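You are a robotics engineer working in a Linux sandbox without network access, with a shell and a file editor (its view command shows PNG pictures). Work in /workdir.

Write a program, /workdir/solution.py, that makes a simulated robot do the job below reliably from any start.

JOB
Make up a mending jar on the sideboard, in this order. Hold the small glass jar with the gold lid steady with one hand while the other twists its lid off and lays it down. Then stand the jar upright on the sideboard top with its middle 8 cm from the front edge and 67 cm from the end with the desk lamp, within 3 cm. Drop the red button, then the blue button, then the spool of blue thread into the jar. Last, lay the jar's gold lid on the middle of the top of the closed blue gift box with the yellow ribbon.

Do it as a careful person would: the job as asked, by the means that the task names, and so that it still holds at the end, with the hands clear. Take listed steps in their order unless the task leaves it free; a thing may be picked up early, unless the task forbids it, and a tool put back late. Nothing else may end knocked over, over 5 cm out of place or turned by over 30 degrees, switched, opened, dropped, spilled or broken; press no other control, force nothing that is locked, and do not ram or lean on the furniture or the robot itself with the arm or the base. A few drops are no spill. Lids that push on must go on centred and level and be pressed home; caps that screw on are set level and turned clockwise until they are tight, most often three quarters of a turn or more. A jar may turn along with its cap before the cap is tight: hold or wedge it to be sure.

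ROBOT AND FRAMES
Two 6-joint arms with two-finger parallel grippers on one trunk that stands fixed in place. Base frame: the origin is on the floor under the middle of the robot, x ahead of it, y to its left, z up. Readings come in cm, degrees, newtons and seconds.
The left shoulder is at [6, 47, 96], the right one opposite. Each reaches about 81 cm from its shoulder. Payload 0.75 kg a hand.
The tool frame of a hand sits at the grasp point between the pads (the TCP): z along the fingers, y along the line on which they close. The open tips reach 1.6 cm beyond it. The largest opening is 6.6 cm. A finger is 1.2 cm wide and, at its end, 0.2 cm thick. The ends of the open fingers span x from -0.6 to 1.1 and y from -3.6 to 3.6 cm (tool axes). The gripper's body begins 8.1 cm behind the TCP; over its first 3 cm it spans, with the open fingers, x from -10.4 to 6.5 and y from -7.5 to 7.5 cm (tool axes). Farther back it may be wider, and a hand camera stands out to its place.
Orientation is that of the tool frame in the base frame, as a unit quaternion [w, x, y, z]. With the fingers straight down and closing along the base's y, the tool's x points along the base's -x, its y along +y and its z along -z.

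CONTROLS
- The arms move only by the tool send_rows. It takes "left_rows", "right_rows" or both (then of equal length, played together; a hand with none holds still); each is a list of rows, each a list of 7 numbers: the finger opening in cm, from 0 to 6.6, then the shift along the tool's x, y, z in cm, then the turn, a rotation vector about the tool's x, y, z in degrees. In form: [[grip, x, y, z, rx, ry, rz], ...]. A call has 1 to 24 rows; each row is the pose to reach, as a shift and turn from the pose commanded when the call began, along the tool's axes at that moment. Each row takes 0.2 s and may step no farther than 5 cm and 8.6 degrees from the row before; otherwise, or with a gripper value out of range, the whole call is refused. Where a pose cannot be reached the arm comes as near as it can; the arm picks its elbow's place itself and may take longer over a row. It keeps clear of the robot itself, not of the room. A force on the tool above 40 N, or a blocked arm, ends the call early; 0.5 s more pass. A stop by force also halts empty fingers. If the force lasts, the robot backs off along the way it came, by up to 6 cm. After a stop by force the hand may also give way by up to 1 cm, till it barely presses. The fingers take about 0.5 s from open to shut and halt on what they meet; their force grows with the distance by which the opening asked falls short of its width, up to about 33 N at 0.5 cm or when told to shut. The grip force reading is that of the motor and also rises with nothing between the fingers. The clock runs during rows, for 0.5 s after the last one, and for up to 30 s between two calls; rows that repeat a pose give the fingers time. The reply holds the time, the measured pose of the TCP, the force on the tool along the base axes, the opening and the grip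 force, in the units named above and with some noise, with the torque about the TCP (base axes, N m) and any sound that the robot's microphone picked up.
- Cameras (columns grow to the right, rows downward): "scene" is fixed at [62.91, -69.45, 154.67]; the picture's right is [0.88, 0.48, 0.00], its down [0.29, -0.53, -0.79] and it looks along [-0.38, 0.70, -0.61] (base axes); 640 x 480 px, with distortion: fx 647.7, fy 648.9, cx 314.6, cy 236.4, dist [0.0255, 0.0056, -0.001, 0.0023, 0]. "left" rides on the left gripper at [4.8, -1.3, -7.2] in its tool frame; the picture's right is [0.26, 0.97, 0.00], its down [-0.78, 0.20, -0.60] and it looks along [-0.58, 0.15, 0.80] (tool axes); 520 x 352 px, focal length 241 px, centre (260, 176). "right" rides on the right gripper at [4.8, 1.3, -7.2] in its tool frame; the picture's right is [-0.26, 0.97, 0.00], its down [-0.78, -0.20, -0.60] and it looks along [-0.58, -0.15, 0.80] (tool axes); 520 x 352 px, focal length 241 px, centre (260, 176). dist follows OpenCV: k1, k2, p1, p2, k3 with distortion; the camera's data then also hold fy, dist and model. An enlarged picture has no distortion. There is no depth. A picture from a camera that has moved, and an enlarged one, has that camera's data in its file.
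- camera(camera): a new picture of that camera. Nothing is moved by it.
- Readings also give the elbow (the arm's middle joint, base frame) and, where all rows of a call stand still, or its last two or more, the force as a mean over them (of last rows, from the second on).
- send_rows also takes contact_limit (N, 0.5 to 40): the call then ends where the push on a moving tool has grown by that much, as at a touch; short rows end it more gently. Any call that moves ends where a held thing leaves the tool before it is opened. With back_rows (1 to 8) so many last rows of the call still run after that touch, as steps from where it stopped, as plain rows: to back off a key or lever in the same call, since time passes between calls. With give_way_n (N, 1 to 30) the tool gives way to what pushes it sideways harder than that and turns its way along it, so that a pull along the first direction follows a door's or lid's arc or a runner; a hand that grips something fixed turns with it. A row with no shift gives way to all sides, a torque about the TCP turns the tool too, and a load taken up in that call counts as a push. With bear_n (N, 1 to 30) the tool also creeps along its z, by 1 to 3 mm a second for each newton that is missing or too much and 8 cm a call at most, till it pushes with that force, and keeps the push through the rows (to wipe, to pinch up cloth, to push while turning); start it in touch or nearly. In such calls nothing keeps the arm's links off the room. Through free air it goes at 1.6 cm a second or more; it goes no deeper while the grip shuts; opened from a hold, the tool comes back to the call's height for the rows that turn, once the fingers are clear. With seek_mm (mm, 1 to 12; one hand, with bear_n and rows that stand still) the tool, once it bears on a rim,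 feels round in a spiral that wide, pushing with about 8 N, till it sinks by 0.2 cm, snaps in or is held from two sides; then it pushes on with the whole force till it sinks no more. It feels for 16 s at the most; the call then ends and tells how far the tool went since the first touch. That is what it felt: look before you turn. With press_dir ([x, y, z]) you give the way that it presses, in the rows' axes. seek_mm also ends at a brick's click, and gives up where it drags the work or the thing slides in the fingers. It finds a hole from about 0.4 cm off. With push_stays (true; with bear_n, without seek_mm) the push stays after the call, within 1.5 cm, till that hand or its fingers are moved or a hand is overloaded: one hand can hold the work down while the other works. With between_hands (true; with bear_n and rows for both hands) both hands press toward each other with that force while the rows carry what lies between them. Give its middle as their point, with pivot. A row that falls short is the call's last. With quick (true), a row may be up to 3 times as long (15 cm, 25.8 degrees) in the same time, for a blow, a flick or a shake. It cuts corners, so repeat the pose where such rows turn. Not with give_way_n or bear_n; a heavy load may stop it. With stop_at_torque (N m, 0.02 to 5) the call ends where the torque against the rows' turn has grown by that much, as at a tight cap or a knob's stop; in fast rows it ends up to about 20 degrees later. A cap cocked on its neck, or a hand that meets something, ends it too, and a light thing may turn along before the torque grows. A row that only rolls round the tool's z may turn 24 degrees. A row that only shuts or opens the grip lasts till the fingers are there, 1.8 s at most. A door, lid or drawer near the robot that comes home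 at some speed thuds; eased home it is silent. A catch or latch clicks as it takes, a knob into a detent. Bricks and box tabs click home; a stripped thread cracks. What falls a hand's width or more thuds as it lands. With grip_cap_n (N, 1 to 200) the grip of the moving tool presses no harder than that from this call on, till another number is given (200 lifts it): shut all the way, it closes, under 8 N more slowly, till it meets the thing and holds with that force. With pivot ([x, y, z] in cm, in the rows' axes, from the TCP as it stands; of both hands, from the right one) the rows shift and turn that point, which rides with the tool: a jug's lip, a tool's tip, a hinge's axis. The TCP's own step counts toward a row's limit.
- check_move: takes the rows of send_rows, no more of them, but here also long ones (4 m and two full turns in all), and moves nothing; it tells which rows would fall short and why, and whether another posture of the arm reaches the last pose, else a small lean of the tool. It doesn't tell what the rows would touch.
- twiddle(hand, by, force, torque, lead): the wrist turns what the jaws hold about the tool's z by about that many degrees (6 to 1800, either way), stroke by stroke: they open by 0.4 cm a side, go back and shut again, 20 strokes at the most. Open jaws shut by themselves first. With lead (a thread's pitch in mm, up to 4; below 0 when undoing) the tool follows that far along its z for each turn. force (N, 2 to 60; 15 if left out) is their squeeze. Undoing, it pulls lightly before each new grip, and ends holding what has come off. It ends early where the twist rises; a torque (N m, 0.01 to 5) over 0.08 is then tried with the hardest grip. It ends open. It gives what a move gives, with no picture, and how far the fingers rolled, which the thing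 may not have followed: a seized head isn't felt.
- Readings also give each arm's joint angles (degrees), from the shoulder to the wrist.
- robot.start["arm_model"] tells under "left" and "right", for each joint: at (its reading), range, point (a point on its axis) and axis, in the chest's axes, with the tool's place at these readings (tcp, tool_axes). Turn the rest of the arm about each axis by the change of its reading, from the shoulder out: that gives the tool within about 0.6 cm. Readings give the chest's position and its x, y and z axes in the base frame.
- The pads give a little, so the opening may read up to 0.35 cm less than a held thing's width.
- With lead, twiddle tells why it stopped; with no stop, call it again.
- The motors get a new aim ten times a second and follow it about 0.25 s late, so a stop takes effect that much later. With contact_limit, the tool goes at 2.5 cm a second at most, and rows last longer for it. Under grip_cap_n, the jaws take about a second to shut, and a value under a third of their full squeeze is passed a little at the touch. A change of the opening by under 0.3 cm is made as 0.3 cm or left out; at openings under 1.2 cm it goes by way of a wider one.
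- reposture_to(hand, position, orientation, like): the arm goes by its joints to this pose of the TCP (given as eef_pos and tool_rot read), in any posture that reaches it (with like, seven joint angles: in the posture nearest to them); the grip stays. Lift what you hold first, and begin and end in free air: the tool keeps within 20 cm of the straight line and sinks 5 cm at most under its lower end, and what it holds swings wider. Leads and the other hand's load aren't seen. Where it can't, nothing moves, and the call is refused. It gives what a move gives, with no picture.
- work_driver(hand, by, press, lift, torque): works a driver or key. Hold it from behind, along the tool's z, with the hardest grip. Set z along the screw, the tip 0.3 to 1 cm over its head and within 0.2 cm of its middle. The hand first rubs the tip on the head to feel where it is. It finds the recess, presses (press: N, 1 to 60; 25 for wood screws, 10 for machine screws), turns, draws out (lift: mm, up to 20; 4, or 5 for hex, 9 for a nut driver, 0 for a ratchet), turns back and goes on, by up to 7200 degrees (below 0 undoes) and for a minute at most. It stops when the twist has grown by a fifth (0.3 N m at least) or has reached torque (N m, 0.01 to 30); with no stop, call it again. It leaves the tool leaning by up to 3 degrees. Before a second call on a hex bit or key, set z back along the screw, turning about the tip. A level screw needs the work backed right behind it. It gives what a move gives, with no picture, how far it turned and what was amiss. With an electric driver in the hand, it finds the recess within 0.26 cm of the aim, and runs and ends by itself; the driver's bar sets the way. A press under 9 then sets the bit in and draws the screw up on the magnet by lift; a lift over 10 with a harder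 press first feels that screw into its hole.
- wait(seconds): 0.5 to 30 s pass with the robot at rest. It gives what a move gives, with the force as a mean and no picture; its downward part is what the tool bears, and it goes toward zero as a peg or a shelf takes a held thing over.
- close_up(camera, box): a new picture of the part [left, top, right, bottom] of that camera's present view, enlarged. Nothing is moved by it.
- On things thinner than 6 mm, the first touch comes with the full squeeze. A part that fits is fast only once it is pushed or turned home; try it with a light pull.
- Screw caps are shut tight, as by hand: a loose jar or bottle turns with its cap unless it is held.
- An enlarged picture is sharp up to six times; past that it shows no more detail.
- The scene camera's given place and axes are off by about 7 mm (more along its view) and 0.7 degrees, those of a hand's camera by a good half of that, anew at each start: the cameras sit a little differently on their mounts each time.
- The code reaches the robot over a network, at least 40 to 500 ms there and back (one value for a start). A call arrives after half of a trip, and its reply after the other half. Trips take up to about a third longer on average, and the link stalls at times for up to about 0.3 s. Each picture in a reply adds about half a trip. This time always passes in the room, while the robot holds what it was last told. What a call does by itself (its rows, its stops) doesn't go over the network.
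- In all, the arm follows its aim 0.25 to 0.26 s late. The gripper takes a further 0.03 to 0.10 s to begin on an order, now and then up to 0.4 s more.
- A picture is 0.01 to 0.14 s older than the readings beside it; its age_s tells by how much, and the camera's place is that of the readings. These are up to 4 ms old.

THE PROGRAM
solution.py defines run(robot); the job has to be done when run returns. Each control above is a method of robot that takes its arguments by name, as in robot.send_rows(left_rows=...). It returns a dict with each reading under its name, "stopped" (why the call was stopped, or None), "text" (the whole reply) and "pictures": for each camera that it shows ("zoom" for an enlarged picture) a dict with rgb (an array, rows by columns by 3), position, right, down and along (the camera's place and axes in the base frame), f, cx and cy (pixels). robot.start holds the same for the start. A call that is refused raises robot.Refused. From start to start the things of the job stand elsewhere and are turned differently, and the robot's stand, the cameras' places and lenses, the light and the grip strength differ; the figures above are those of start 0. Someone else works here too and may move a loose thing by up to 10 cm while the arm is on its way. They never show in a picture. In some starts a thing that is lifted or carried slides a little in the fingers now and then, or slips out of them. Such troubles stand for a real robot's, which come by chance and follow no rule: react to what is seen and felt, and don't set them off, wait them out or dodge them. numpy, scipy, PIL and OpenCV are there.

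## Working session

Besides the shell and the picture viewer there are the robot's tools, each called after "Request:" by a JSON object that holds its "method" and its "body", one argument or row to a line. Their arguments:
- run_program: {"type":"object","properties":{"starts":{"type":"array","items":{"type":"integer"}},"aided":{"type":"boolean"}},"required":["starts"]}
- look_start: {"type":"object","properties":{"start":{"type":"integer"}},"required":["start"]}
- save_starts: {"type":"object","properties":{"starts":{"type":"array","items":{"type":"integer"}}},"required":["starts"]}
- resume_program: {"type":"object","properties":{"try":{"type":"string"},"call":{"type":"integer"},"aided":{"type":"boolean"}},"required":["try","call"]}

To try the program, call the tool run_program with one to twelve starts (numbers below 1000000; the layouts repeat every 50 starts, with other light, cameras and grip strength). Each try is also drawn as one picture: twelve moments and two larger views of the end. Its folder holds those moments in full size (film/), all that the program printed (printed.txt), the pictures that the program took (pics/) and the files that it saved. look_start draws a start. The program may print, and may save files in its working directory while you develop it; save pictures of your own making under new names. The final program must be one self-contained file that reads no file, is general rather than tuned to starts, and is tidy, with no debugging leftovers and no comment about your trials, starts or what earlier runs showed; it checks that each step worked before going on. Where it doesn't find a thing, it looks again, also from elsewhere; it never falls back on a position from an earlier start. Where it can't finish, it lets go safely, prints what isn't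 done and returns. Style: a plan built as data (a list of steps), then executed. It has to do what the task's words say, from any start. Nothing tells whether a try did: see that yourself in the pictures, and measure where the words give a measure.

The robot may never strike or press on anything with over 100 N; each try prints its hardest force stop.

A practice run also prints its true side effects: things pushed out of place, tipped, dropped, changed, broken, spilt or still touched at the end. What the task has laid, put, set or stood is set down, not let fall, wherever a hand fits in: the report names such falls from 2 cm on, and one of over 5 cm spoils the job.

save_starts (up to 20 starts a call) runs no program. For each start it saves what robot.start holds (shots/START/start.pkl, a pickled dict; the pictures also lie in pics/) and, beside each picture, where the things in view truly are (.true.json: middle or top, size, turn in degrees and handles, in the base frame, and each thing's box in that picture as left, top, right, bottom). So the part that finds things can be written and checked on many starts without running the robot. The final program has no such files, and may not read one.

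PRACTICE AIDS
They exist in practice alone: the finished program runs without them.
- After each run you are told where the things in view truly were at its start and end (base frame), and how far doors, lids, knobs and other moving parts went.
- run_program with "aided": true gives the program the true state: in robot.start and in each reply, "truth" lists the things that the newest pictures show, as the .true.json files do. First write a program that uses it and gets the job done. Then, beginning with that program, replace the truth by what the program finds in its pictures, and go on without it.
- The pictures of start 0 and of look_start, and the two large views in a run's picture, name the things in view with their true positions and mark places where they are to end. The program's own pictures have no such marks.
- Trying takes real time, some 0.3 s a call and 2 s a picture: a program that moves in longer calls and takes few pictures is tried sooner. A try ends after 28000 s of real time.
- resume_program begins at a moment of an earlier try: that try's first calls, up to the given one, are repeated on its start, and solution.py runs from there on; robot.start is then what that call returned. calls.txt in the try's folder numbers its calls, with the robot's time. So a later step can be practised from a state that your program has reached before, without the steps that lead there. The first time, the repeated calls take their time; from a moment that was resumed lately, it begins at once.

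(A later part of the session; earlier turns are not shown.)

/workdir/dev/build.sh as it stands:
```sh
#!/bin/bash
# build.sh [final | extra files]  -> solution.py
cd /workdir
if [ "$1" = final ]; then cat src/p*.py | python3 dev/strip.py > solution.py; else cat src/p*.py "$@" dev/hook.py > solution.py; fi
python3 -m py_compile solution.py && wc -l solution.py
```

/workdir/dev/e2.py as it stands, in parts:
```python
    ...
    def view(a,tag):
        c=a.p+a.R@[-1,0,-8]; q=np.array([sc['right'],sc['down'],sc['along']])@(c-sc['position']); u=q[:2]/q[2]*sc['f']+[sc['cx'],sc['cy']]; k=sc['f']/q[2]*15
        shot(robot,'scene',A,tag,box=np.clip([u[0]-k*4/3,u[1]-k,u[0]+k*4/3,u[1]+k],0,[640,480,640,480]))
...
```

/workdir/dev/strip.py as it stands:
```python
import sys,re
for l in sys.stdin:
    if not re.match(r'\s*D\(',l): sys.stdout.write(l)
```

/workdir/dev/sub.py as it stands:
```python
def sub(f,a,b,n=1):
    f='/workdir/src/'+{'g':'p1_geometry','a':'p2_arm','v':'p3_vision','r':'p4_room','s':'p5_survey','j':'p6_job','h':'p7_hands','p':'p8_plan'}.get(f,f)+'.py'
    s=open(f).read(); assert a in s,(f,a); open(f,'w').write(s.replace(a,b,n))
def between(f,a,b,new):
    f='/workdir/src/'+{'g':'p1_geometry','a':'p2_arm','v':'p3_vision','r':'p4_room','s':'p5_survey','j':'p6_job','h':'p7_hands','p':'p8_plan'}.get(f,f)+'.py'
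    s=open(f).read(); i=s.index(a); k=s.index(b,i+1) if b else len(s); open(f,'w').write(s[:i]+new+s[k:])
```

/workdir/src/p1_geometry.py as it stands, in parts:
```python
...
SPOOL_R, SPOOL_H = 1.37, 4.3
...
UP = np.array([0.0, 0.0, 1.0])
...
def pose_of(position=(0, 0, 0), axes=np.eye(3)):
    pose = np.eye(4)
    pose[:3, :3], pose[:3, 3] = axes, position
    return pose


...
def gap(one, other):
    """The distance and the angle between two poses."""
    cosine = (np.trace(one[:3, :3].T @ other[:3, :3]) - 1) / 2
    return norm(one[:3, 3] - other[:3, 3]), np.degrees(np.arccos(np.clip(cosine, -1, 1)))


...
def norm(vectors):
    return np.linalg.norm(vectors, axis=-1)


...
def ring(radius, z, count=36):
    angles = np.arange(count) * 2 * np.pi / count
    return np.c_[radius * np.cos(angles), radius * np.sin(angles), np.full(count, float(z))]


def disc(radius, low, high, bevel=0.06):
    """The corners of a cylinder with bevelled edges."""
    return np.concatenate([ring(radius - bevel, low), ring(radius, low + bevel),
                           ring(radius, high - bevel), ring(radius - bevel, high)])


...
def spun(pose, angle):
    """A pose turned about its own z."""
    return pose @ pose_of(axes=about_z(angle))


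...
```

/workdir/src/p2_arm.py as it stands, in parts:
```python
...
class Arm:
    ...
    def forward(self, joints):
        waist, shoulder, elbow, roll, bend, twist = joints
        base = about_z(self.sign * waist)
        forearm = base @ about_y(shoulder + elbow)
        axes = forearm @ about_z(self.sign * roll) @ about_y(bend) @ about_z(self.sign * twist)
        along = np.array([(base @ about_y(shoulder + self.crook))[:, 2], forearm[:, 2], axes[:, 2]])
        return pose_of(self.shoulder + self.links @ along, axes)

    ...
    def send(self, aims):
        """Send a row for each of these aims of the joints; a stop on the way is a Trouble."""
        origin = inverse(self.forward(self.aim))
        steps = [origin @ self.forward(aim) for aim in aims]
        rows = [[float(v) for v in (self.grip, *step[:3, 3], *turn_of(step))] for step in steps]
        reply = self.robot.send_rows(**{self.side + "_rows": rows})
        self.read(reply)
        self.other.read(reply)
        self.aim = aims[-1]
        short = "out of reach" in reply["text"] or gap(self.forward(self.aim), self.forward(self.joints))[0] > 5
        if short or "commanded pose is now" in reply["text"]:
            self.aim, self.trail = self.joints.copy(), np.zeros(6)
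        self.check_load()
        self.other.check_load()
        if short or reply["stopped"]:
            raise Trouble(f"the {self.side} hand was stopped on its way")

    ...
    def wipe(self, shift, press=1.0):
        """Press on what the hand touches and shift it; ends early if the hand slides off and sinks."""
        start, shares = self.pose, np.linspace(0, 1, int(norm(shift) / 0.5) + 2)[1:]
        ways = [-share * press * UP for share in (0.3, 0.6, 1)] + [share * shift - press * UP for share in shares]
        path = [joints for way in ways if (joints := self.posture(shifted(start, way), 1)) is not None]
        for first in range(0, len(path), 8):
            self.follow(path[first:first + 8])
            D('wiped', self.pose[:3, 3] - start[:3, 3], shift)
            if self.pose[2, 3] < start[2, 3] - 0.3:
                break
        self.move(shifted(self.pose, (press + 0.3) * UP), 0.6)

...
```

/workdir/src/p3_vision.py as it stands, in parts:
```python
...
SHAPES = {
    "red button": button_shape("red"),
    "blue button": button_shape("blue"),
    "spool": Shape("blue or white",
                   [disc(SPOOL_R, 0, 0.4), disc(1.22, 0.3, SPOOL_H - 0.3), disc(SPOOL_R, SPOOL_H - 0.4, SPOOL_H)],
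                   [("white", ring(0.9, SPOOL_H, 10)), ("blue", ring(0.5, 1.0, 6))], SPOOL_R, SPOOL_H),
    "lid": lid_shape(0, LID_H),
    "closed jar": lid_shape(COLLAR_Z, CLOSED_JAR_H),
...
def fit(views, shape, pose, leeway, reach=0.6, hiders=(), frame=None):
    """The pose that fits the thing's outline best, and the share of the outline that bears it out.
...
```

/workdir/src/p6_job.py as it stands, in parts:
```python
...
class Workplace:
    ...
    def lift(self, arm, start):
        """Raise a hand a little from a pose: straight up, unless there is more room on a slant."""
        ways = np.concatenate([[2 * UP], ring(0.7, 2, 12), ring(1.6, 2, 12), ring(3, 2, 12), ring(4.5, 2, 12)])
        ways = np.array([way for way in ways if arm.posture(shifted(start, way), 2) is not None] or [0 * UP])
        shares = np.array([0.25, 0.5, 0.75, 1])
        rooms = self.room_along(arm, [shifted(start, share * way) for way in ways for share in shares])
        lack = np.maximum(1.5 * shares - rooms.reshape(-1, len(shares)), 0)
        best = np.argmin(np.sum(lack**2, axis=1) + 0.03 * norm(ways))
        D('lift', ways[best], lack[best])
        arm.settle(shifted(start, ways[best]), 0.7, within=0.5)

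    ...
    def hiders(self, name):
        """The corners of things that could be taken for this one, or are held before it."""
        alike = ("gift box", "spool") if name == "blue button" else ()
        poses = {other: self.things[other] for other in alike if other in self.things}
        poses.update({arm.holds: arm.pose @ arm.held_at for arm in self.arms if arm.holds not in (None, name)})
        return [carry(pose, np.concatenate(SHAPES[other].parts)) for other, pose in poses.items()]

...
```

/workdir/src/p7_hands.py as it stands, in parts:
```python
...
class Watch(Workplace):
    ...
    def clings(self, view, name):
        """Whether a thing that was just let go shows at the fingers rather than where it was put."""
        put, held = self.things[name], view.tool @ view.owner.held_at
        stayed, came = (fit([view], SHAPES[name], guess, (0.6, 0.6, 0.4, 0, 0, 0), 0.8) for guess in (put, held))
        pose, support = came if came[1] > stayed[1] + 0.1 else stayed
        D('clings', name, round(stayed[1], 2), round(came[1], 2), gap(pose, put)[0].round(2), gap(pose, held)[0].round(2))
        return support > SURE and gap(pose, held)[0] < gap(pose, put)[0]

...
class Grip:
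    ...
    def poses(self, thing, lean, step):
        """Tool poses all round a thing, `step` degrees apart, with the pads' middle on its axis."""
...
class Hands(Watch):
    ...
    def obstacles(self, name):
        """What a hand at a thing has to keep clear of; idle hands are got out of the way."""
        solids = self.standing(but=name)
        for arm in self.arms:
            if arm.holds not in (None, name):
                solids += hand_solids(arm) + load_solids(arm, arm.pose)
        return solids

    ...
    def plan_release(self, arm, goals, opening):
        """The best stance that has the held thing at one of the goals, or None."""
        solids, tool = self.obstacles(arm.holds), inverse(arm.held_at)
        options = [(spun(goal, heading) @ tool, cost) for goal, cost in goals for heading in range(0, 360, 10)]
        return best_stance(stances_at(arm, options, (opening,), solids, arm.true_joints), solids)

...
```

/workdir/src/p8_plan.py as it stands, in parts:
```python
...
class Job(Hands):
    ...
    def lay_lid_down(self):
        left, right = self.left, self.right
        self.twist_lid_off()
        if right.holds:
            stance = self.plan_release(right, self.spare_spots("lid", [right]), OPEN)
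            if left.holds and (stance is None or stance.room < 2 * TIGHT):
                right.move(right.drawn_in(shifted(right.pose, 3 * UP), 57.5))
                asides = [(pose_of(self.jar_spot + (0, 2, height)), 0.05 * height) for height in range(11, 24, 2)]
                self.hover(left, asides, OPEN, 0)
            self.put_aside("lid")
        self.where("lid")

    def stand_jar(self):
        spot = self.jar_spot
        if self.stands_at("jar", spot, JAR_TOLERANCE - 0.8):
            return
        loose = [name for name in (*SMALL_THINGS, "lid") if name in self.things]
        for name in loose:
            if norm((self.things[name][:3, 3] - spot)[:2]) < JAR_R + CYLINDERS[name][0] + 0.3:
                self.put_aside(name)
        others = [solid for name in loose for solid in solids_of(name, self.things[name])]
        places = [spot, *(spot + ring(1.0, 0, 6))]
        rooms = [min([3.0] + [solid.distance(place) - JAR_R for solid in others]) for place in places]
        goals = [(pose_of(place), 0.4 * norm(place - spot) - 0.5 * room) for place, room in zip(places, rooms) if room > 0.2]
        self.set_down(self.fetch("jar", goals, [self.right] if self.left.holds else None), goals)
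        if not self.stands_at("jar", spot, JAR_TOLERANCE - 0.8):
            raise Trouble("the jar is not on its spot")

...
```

```bash
cd /workdir; python3 - <<'E'
import sys; sys.path.insert(0,'dev')
from sub import *
sub('a','''        short = "out of reach" in reply["text"] or gap(self.forward(self.aim), self.forward(self.joints))[0] > 5
''','''        behind, _ = gap(self.forward(self.aim), self.forward(self.joints))
        short = "out of reach" in reply["text"] or behind > 5
''')
sub('a','''        ways = [-share * press * UP for share in (0.3, 0.6, 1)] + [share * shift - press * UP for share in shares]
''','''        down = -press * UP
        ways = [0.3 * down, 0.6 * down, down] + [down + share * shift for share in shares]
''')
sub('v','''                   [disc(SPOOL_R, 0, 0.4), disc(1.22, 0.3, SPOOL_H - 0.3), disc(SPOOL_R, SPOOL_H - 0.4, SPOOL_H)],
''','''                   [disc(SPOOL_R, 0, 0.4), disc(1.22, 0.3, SPOOL_H - 0.3),
                    disc(SPOOL_R, SPOOL_H - 0.4, SPOOL_H)],
''')
sub('j','''np.concatenate([[2 * UP], ring(0.7, 2, 12), ring(1.6, 2, 12), ring(3, 2, 12), ring(4.5, 2, 12)])''','''np.concatenate([[2 * UP], *(ring(aside, 2, 12) for aside in (0.7, 1.6, 3, 4.5))])''')
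sub('j','''        poses.update({arm.holds: arm.pose @ arm.held_at for arm in self.arms if arm.holds not in (None, name)})
''','''        for arm in self.arms:
            if arm.holds not in (None, name):
                poses[arm.holds] = arm.pose @ arm.held_at
''')
sub('h','''        put, held = self.things[name], view.tool @ view.owner.held_at
        stayed, came = (fit([view], SHAPES[name], guess, (0.6, 0.6, 0.4, 0, 0, 0), 0.8) for guess in (put, held))
''','''        shape, put, held = SHAPES[name], self.things[name], view.tool @ view.owner.held_at
        stayed, came = (fit([view], shape, guess, (0.6, 0.6, 0.4, 0, 0, 0), 0.8) for guess in (put, held))
''')
sub('h','''        options = [(spun(goal, heading) @ tool, cost) for goal, cost in goals for heading in range(0, 360, 10)]
''','''        options = [(spun(goal, yaw) @ tool, cost) for goal, cost in goals for yaw in range(0, 360, 10)]
''')
sub('p','''                asides = [(pose_of(self.jar_spot + (0, 2, height)), 0.05 * height) for height in range(11, 24, 2)]
''','''                asides = [(pose_of(self.jar_spot + (0, 2, z)), 0.05 * z) for z in range(11, 24, 2)]
''')
sub('p','''        goals = [(pose_of(place), 0.4 * norm(place - spot) - 0.5 * room) for place, room in zip(places, rooms) if room > 0.2]
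''','''        goals = [(pose_of(place), 0.4 * norm(place - spot) - 0.5 * room)
                 for place, room in zip(places, rooms) if room > 0.2]
''')
E
dev/build.sh; grep -v -E "^   (settle|light)|^travel" runs/030_start102/dbg.txt | sed -n 10,30p | cut -c1-200
```

```text
1998 solution.py
{'gift box': (array([40.03, 12.89, 80.  ]), np.float64(-0.2)), 'closed jar': (array([40.04, 12.94, 92.21]), np.float64(0.0)), 'red button': (array([ 41.23, -13.42,  80.  ]), np.float64(0.0)), 'spool':
== see that the small things can be got at 42
ahead red button 1.13
ahead blue button 1.71
ahead spool 4.89
== hold the jar steady 42
pick closed jar ('left', array([39.56, 12.94, 94.58]), np.float64(85.0), 6.6, np.float64(1.5), np.float64(1.02), array([-0.68,  0.  ,  0.74]))
spot closed jar [39.84 12.91 92.31] [-0.2  -0.03  0.1 ] 0.93 [([40.0, 13.0], 92.3, 0)]
spot closed jar [39.84 12.93 92.26] [ 0.    0.03 -0.05] 0.93 [([40.0, 13.0], 92.3, 0)]
width 5.46 [ 0.06 -0.13 -0.1 ]
lift [0. 0. 2.] [0. 0. 0. 0.]
grasp closed jar [-0.02  0.02  0.02] 0.1 0.93 [39.85 12.86 94.15] [([40.0, 13.0], 94.2, 0)]
release closed jar (array([35.32, -9.31, 95.34]), np.float64(1.6), np.float64(0.58), array([-0.86,  0.5 ,  0.09]))
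STOP 57 send_rows stopped in row 9 (left hand): the held thing left the tool; the commanded pose is now the measured one
TROUBLE the closed jar has slipped out of the fingers 58
== hold the jar steady 58
  guess closed jar 2.65 [40.67  3.44 82.8 ] [1.   0.09 0.  ] [0.43 0.82 0.69 0.64]
  guess closed jar 2.65 [40.68  3.34 82.8 ] [0.99 0.1  0.  ] [0.4  0.82 0.69 0.67]
  guess closed jar 2.48 [51.93  4.38 82.8 ] [-1.   -0.08  0.  ] [0.43 0.82 0.69 0.64]
  guess closed jar 2.38 [51.94  4.27 82.8 ] [-1.   -0.06  0.  ] [0.41 0.79 0.69 0.64]
  guess closed jar 2.25 [40.7   3.22 82.8 ] [0.99 0.12 0.  ] [0.4  0.79 0.69 0.64]
```

```bash
cd /workdir; ls; ls src dev; wc -l src/*.py solution.py
```

```text
__pycache__
dev
pics
runs
shots
solution.py
src
start0
dev:
_res.py
build.sh
cal.py
camerr.py
cols.py
d.sh
e1.py
e2.py
e3.py
e5.py
e6.py
e7.py
e8.py
e9.py
fitmodel.py
grasps.py
hook.py
lib0.py
m1.png
m2.png
m3.png
mc.py
mont.py
mv.py
off.py
plot.py
pnp.py
r.py
replay.py
restore.py
resume.sh
search.py
search2.py
strip.py
sub.py
t1.py
t10.py
t11.py
t12.py
t13.py
t14.py
t15.py
t16.py
t17.py
t18.py
t19.py
t2.py
t20.py
t3.py
t4.py
t5.py
t6.py
t7.py
t8.py
t9.py
truth.py
v2.py
wire.py
x1.py
x_a.py
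x_d.py
x_slip.py
x_stop.py

src:
p1_geometry.py
p2_arm.py
p3_vision.py
p4_room.py
p5_survey.py
p6_job.py
p7_hands.py
p8_plan.py
   161 src/p1_geometry.py
   257 src/p2_arm.py
   314 src/p3_vision.py
   101 src/p4_room.py
   124 src/p5_survey.py
   191 src/p6_job.py
   460 src/p7_hands.py
   342 src/p8_plan.py
  1998 solution.py
  3948 total
```

```bash
cd /workdir; cat src/p1_geometry.py src/p2_arm.py
```

```text
"""Make up a mending jar on the sideboard.

The robot first surveys the sideboard and, from the same pictures, works out how far its joint
readings and cameras are off. It then executes PLAN step by step. Every grasp is aimed with the
hand's own camera, and every step is checked before the next one begins.

Lengths are in cm and angles in degrees. A pose is a 4 x 4 matrix in the base frame.
"""
from contextlib import suppress
from dataclasses import dataclass, replace
from functools import cached_property
from itertools import chain, islice, product, takewhile

import cv2
import numpy as np
from scipy.optimize import least_squares
from scipy.spatial.transform import Rotation

# Sizes of the furniture and of the things of the job.
TOP_Z, TOP_DEPTH = 80.0, 42.0
BUTTON_R, BUTTON_H = 1.36, 0.5
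SPOOL_R, SPOOL_H = 1.37, 4.3
LID_R, LID_H = 2.57, 1.6
JAR_R, JAR_H, CLOSED_JAR_H = 2.8, 6.4, 6.7
COLLAR_R, COLLAR_Z = 2.55, 4.6  # the gold ring round the jar's neck
GIFT_HALF, GIFT_H, BOW_H = 6.95, 9.9, 12.3
CASH_H = 8.2

# The gripper, in tool axes: where its fingers end, and the middle and half width of their ends.
OPEN = 6.6
TIP_Z, TIP_X, TIP_HALF = 1.55, 0.3, 0.52

UP = np.array([0.0, 0.0, 1.0])


class Trouble(Exception):
    """A step has not worked."""


# ---------------------------------------------------------------- geometry

def turn(vector):
    """The rotation matrix of a rotation vector."""
    return cv2.Rodrigues(np.radians(np.asarray(vector, float)))[0]


def turn_of(matrix):
    """The rotation vector of a rotation matrix."""
    return Rotation.from_matrix(matrix[:3, :3]).as_rotvec(degrees=True)


def about_y(angle):
    return turn([0, angle, 0])


def about_z(angle):
    return turn([0, 0, angle])


def pose_of(position=(0, 0, 0), axes=np.eye(3)):
    pose = np.eye(4)
    pose[:3, :3], pose[:3, 3] = axes, position
    return pose


def inverse(pose):
    return pose_of(-pose[:3, :3].T @ pose[:3, 3], pose[:3, :3].T)


def carry(pose, points):
    """Points given in a pose's frame, in the outer frame."""
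    return np.asarray(points, float) @ pose[:3, :3].T + pose[:3, 3]


def shifted(pose, shift):
    return pose_of(pose[:3, 3] + shift, pose[:3, :3])


def backed(pose, distance):
    """A tool pose drawn back along its fingers."""
    return shifted(pose, -distance * pose[:3, 2])


def gap(one, other):
    """The distance and the angle between two poses."""
    cosine = (np.trace(one[:3, :3].T @ other[:3, :3]) - 1) / 2
    return norm(one[:3, 3] - other[:3, 3]), np.degrees(np.arccos(np.clip(cosine, -1, 1)))


def pointing(heading, lean, roll=0):
    """Tool axes with the fingers leaning from straight down toward a heading."""
    return about_z(heading) @ about_y(180 - lean) @ about_z(roll)


def norm(vectors):
    return np.linalg.norm(vectors, axis=-1)


def ramp(values, middle, width):
    """A soft step from 0 to 1."""
    return np.clip((values - middle) / width + 0.5, 0, 1)


def ring(radius, z, count=36):
    angles = np.arange(count) * 2 * np.pi / count
    return np.c_[radius * np.cos(angles), radius * np.sin(angles), np.full(count, float(z))]


def disc(radius, low, high, bevel=0.06):
    """The corners of a cylinder with bevelled edges."""
    return np.concatenate([ring(radius - bevel, low), ring(radius, low + bevel),
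                           ring(radius, high - bevel), ring(radius - bevel, high)])


def block(low, high, bevel=0.0):
    """The corners of a box with bevelled edges."""
    corners = np.array([[(low, high)[i >> k & 1][k] for k in range(3)] for i in range(8)], float)
    inward = bevel * np.sign(corners.mean(0) - corners)
    return np.concatenate([corners + inward * (1 - axis) for axis in np.eye(3)])


def grid(xs, ys, z):
    x, y = np.meshgrid(xs, ys, indexing="ij")
    return np.stack([x, y, np.full_like(x, z, dtype=float)], -1)


def nudge(six):
    """The pose of a small shift and turn."""
    return pose_of(six[:3], turn(six[3:]))


def moved(pose, six, frame=None):
    """A pose shifted and turned in place along the base axes, or else within a frame."""
    if frame is not None:
        return frame @ nudge(six) @ inverse(frame) @ pose
    return pose_of(pose[:3, 3] + six[:3], turn(six[3:]) @ pose[:3, :3])


def spun(pose, angle):
    """A pose turned about its own z."""
    return pose @ pose_of(axes=about_z(angle))


def adjust(unknowns, misfits, tolerance):
    """Change arrays in place so that the misfits are least; those far over `tolerance` count little.

    `unknowns` pairs each array with how far its values are likely to be from zero.
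    """
    spreads = np.concatenate([np.broadcast_to(spread, len(array)) for array, spread in unknowns])
    values = np.concatenate([array for array, _ in unknowns])
    ends = np.cumsum([len(array) for array, _ in unknowns])[:-1]
    free = spreads > 0

    def weighed(x):
        values[free] = (x - 10) * spreads[free]
        for (array, _), part in zip(unknowns, np.split(values, ends)):
            array[:] = part
        off = misfits() / tolerance
        return np.r_[tolerance * np.sign(off) * np.sqrt(np.log1p(off**2)), x - 10]

    weighed(least_squares(weighed, values[free] / spreads[free] + 10, ftol=1e-3, max_nfev=15).x)

# ---------------------------------------------------------------- the arms


def finger(opening, side, margin=0.0):
    """The corners of one finger, in tool axes."""
    sections = [(1.53 + margin, -0.14, 0.81, -0.02, 0.29), (-2.5, -1.53, 1.69, 0.36, 1.88),
                (-4.8, -2.4, 2.3, 0.55, 2.75), (-7.6, -2.0, 2.0, 0.55, 2.6)]
    return np.array([(x, side * (opening / 2 + y), z) for z, left, right, inner, outer in sections
                     for x in (left - margin, right + margin) for y in (inner - margin, outer + margin)])


class Arm:
    """One arm: its kinematics, the errors of its readings, and its motions.

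    Poses given to and by an arm are true ones, that is, corrected for `offsets`.
    """

    JOINTS = [0, 1, 3, 4, 5, 6]
    STICTION = np.array([0.1, 0.95, 0.35, 0.08, 0.17, 0.08])  # how far each joint trails its aim

    def __init__(self, robot, side, on_slip):
        self.robot, self.side = robot, side
        self.on_slip = on_slip  # is told which thing has left the fingers, and where
        self.other = None  # the other arm
        model = robot.start["arm_model"][side]
        chest = np.array(robot.start["chest position"])
        points = np.array(model["point"]) + chest
        tool = pose_of(model["tcp"] + chest, np.array(model["tool_axes"]).T)
        self.shoulder, elbow, wrist = points[1], points[3], points[5]
        self.links = norm(np.diff([self.shoulder, elbow, wrist, tool[:3, 3]], axis=0))
        self.sign = np.sign(model["axis"][0][2])
        self.limits = np.array(model["range"])[self.JOINTS].T
        self.limits[0, 4] = 8  # a straight wrist cannot be steered, so it always bends one way
        self.crook = np.degrees(np.arcsin(6.0 / self.links[0]))  # the upper arm is cranked
        self.tool_to_camera = inverse(tool) @ camera_pose(robot.start["pictures"][side])
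        self.offsets = np.zeros(6)  # true joint angles less their readings
        self.mount = np.zeros(6)  # shift and turn of the camera from its stated place
        self.errors = [(self.offsets, (1.2, 0.6, 0.6, 3, 3, 3)),
                       (self.mount, (0.35, 0.35, 0.6, 0.35, 0.35, 0.35))]  # and their usual sizes
        self.grip = OPEN
        self.holds, self.held_at = None, np.eye(4)  # the name of a held thing, its pose in tool axes
        self.held_width = 0.0
        self.read(robot.start)
        self.aim, self.trail = self.joints.copy(), np.zeros(6)

    def forward(self, joints):
        waist, shoulder, elbow, roll, bend, twist = joints
        base = about_z(self.sign * waist)
        forearm = base @ about_y(shoulder + elbow)
        axes = forearm @ about_z(self.sign * roll) @ about_y(bend) @ about_z(self.sign * twist)
        along = np.array([(base @ about_y(shoulder + self.crook))[:, 2], forearm[:, 2], axes[:, 2]])
        return pose_of(self.shoulder + self.links @ along, axes)

    def stretch(self, poses):
        """How far the wrist is from the shoulder at these tool poses."""
        return norm(poses[..., :3, 3] - self.links[2] * poses[..., :3, 2] - self.shoulder)

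    def solve(self, pose):
        """The joint angles for a pose, or None if it is too far or too near."""
        upper, fore, hand = self.links
        wrist = pose[:3, 3] - hand * pose[:3, 2] - self.shoulder
        span = norm(wrist)
        if not 12 < span < upper + fore:
            return None
        waist = np.degrees(np.arctan2(wrist[1], wrist[0]))
        slope = np.degrees(np.arccos(wrist[2] / span))
        first = slope - np.degrees(np.arccos((upper**2 + span**2 - fore**2) / (2 * upper * span)))
        second = slope + np.degrees(np.arccos((fore**2 + span**2 - upper**2) / (2 * fore * span)))
        rest = (about_z(waist) @ about_y(second)).T @ pose[:3, :3]
        bend = np.degrees(np.arccos(np.clip(rest[2, 2], -1, 1)))
        roll = np.degrees(np.arctan2(rest[1, 2], rest[0, 2]))
        twist = np.degrees(np.arctan2(rest[2, 1], -rest[2, 0]))
        return np.array([self.sign * waist, first - self.crook, second - first + self.crook,
                         self.sign * roll, bend, self.sign * twist])

    def posture(self, pose, spare=(4, 3, 4, 8, 8, 8)):
        """The joint angles for a pose, or None unless each is within its limits with that to spare."""
        joints = self.solve(pose)
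        if joints is None or np.any((joints < self.limits[0] + spare) | (joints > self.limits[1] - spare)):
            return None
        return joints

    def strain(self, pose, near=None):
        """How awkward a pose is for the arm, and how far for its wrist from the joint angles `near`."""
        stretch = self.stretch(pose)
        joints = self.posture(pose) if stretch < 58.8 else None
        if joints is None:
            return np.inf
        roll, bend, twist = np.abs(joints[3:])
        swing = 0 if near is None else np.abs(joints - near)[3:].sum()
        return 0.1 * max(stretch - 54, 0) + 0.002 * (roll + twist + swing) + 0.02 * max(30 - bend, 0)

    def covers(self, place):
        """Whether a place on the top is near enough to work at."""
        return norm(place - self.shoulder) < 72

    def drawn_in(self, pose, stretch=56.0):
        """A pose brought toward the shoulder, at its height, till it is in easy reach."""
        while self.stretch(pose) > stretch:
            pose = shifted(pose, 0.01 * (self.shoulder - pose[:3, 3]) * [1, 1, 0])
        return pose

    def heading_to(self, point):
        return np.degrees(np.arctan2(*(point - self.shoulder)[1::-1]))

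    def read(self, reply):
        side = self.side
        axes = Rotation.from_quat(reply[side + "_tool_rot"], scalar_first=True).as_matrix()
        coarse = np.array(reply[side + "_joint angles"])[self.JOINTS]
        fine = self.solve(pose_of(reply[side + "_eef_pos"], axes))
        self.joints = fine if fine is not None and np.abs(fine - coarse).max() < 0.6 else coarse
        self.width = reply[side + "_width"]

    @property
    def true_joints(self):
        return self.joints + self.offsets

    @property
    def pose(self):
        return self.forward(self.true_joints)

    @property
    def camera(self):
        """The pose of the hand's camera, in tool axes."""
        return self.tool_to_camera @ nudge(self.mount)

    def follow(self, path):
        """Go through these true joint angles, one a row, leading each joint by what it trails."""
        at = self.true_joints
        sag = self.aim - at - self.trail * self.STICTION
        aims, last = [], self.aim
        for joints in path:
            self.trail = np.clip(self.trail + (joints - at) / 0.05, -1, 1)
            aim, at = joints + sag + self.trail * self.STICTION, joints
            distance, angle = gap(self.forward(last), self.forward(aim))
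            elbow_pace = max(0.1 * (last[2] - 28), 1.5)  # haste in a stretched arm reads as a force
            parts = int(max(distance / 4.5, angle / 8.0, abs(aim - last)[2] / elbow_pace)) + 1
            aims += [last + (aim - last) * k / parts for k in range(1, parts + 1)]
            last = aim
        for first in range(0, len(aims), 24):
            self.send(aims[first:first + 24])

    def send(self, aims):
        """Send a row for each of these aims of the joints; a stop on the way is a Trouble."""
        origin = inverse(self.forward(self.aim))
        steps = [origin @ self.forward(aim) for aim in aims]
        rows = [[float(v) for v in (self.grip, *step[:3, 3], *turn_of(step))] for step in steps]
        reply = self.robot.send_rows(**{self.side + "_rows": rows})
        self.read(reply)
        self.other.read(reply)
        self.aim = aims[-1]
        behind, _ = gap(self.forward(self.aim), self.forward(self.joints))
        short = "out of reach" in reply["text"] or behind > 5
        if short or "commanded pose is now" in reply["text"]:
            self.aim, self.trail = self.joints.copy(), np.zeros(6)
        self.check_load()
        self.other.check_load()
        if short or reply["stopped"]:
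            raise Trouble(f"the {self.side} hand was stopped on its way")

    def check_load(self):
        """Tell from the fingers' opening whether the held thing has slid or slipped out."""
        if not self.holds or abs(self.width - self.held_width) < 0.35:
            return
        name = self.holds
        self.read(self.robot.wait(seconds=1.0))
        if self.width > self.held_width / 2:
            self.held_width = self.width
            raise Trouble(f"the {name} has slid in the fingers")
        self.holds = None
        self.on_slip(name, (self.pose @ self.held_at)[:3, 3])
        raise Trouble(f"the {name} has slipped out of the fingers")

    def line(self, start, target, step):
        """The joint angles along a straight way from joint angles `start` to a pose, or None."""
        origin = self.forward(start)
        distance, angle = gap(origin, target)
        swing = turn_of(inverse(origin) @ target)
        count = int(max(distance / step, angle / (2.5 * step))) + 1
        path = [start]
        for share in np.arange(1, count + 1) / count:
            position = origin[:3, 3] + share * (target - origin)[:3, 3]
            joints = self.posture(pose_of(position, origin[:3, :3] @ turn(share * swing)), 1)
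            if joints is None or np.abs(joints - path[-1]).max() > 30:
                return None
            path.append(joints)
        return path[1:]

    def arc(self, start, end, step=3.0):
        """The joint angles along an even turn of all joints, eased in and out."""
        samples = [self.forward(start + share * (end - start)) for share in np.linspace(0, 1, 9)]
        distance, angle = np.sum([gap(*pair) for pair in zip(samples, samples[1:])], axis=0)
        count = int(1.35 * max(distance / step, angle / (2.2 * step))) + 2
        shares = np.arange(1, count + 1) / count
        shares = 0.4 * shares + 0.6 * (1 - np.cos(np.pi * shares)) / 2
        return [start + share * (end - start) for share in shares]

    def move(self, target, step=1.5):
        """Go straight to a pose, `step` cm a row."""
        path = self.line(self.true_joints, target, step)
        if path is None:
            raise Trouble(f"the {self.side} hand cannot reach where it has to go")
        self.follow(path)

    def settle(self, target, step=1.5, within=0.12):
        """Go straight to a pose and take out what friction and sag leave."""
        for attempt in range(6):
            distance, angle = gap(self.pose, target)
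            if distance < within and angle < 1:
                break
            keep_axes = attempt > 0 and angle < 1
            self.move(pose_of(target[:3, 3], self.pose[:3, :3]) if keep_axes else target, step)
            D('   settle', attempt, self.pose[:3, 3] - target[:3, 3], gap(self.pose, target)[1].round(1))

    def touch_down(self, target):
        """Lower the hand onto a pose, on till it feels what lies under it, and ease the push."""
        self.settle(shifted(target, 0.5 * UP), 0.7)
        for depth in (0.35, 0.75, 1.15):
            below = shifted(target, -depth * UP)
            self.move(below, 0.3)
            D('   touch', depth, self.pose[:3, 3] - target[:3, 3])
            if self.pose[2, 3] > below[2, 3] + 0.25:
                self.send([self.aim + 0.7 * (self.true_joints - self.solve(below))])
                return

    def roll(self, angle, rise):
        """Turn the hand about its fingers, drawing it back by `rise` meanwhile."""
        start, shares = self.pose, np.linspace(0, 1, int(abs(angle) / 7) + 2)[1:]
        path = [self.posture(spun(backed(start, share * rise), share * angle), 1) for share in shares]
        self.follow(list(takewhile(lambda joints: joints is not None, path)))

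    def wipe(self, shift, press=1.0):
        """Press on what the hand touches and shift it; ends early if the hand slides off and sinks."""
        start, shares = self.pose, np.linspace(0, 1, int(norm(shift) / 0.5) + 2)[1:]
        down = -press * UP
        ways = [0.3 * down, 0.6 * down, down] + [down + share * shift for share in shares]
        path = [joints for way in ways if (joints := self.posture(shifted(start, way), 1)) is not None]
        for first in range(0, len(path), 8):
            self.follow(path[first:first + 8])
            D('wiped', self.pose[:3, 3] - start[:3, 3], shift)
            if self.pose[2, 3] < start[2, 3] - 0.3:
                break
        self.move(shifted(self.pose, (press + 0.3) * UP), 0.6)

        """Open or shut the fingers where the hand is; returns the opening that they reach."""
        self.grip = float(np.clip(opening, 0, OPEN))
        self.send([self.aim] * 2)
        return self.width

    def rest(self):
        reply = self.robot.wait(seconds=0.5)
        self.read(reply)
        self.other.read(reply)
        self.check_load()
```

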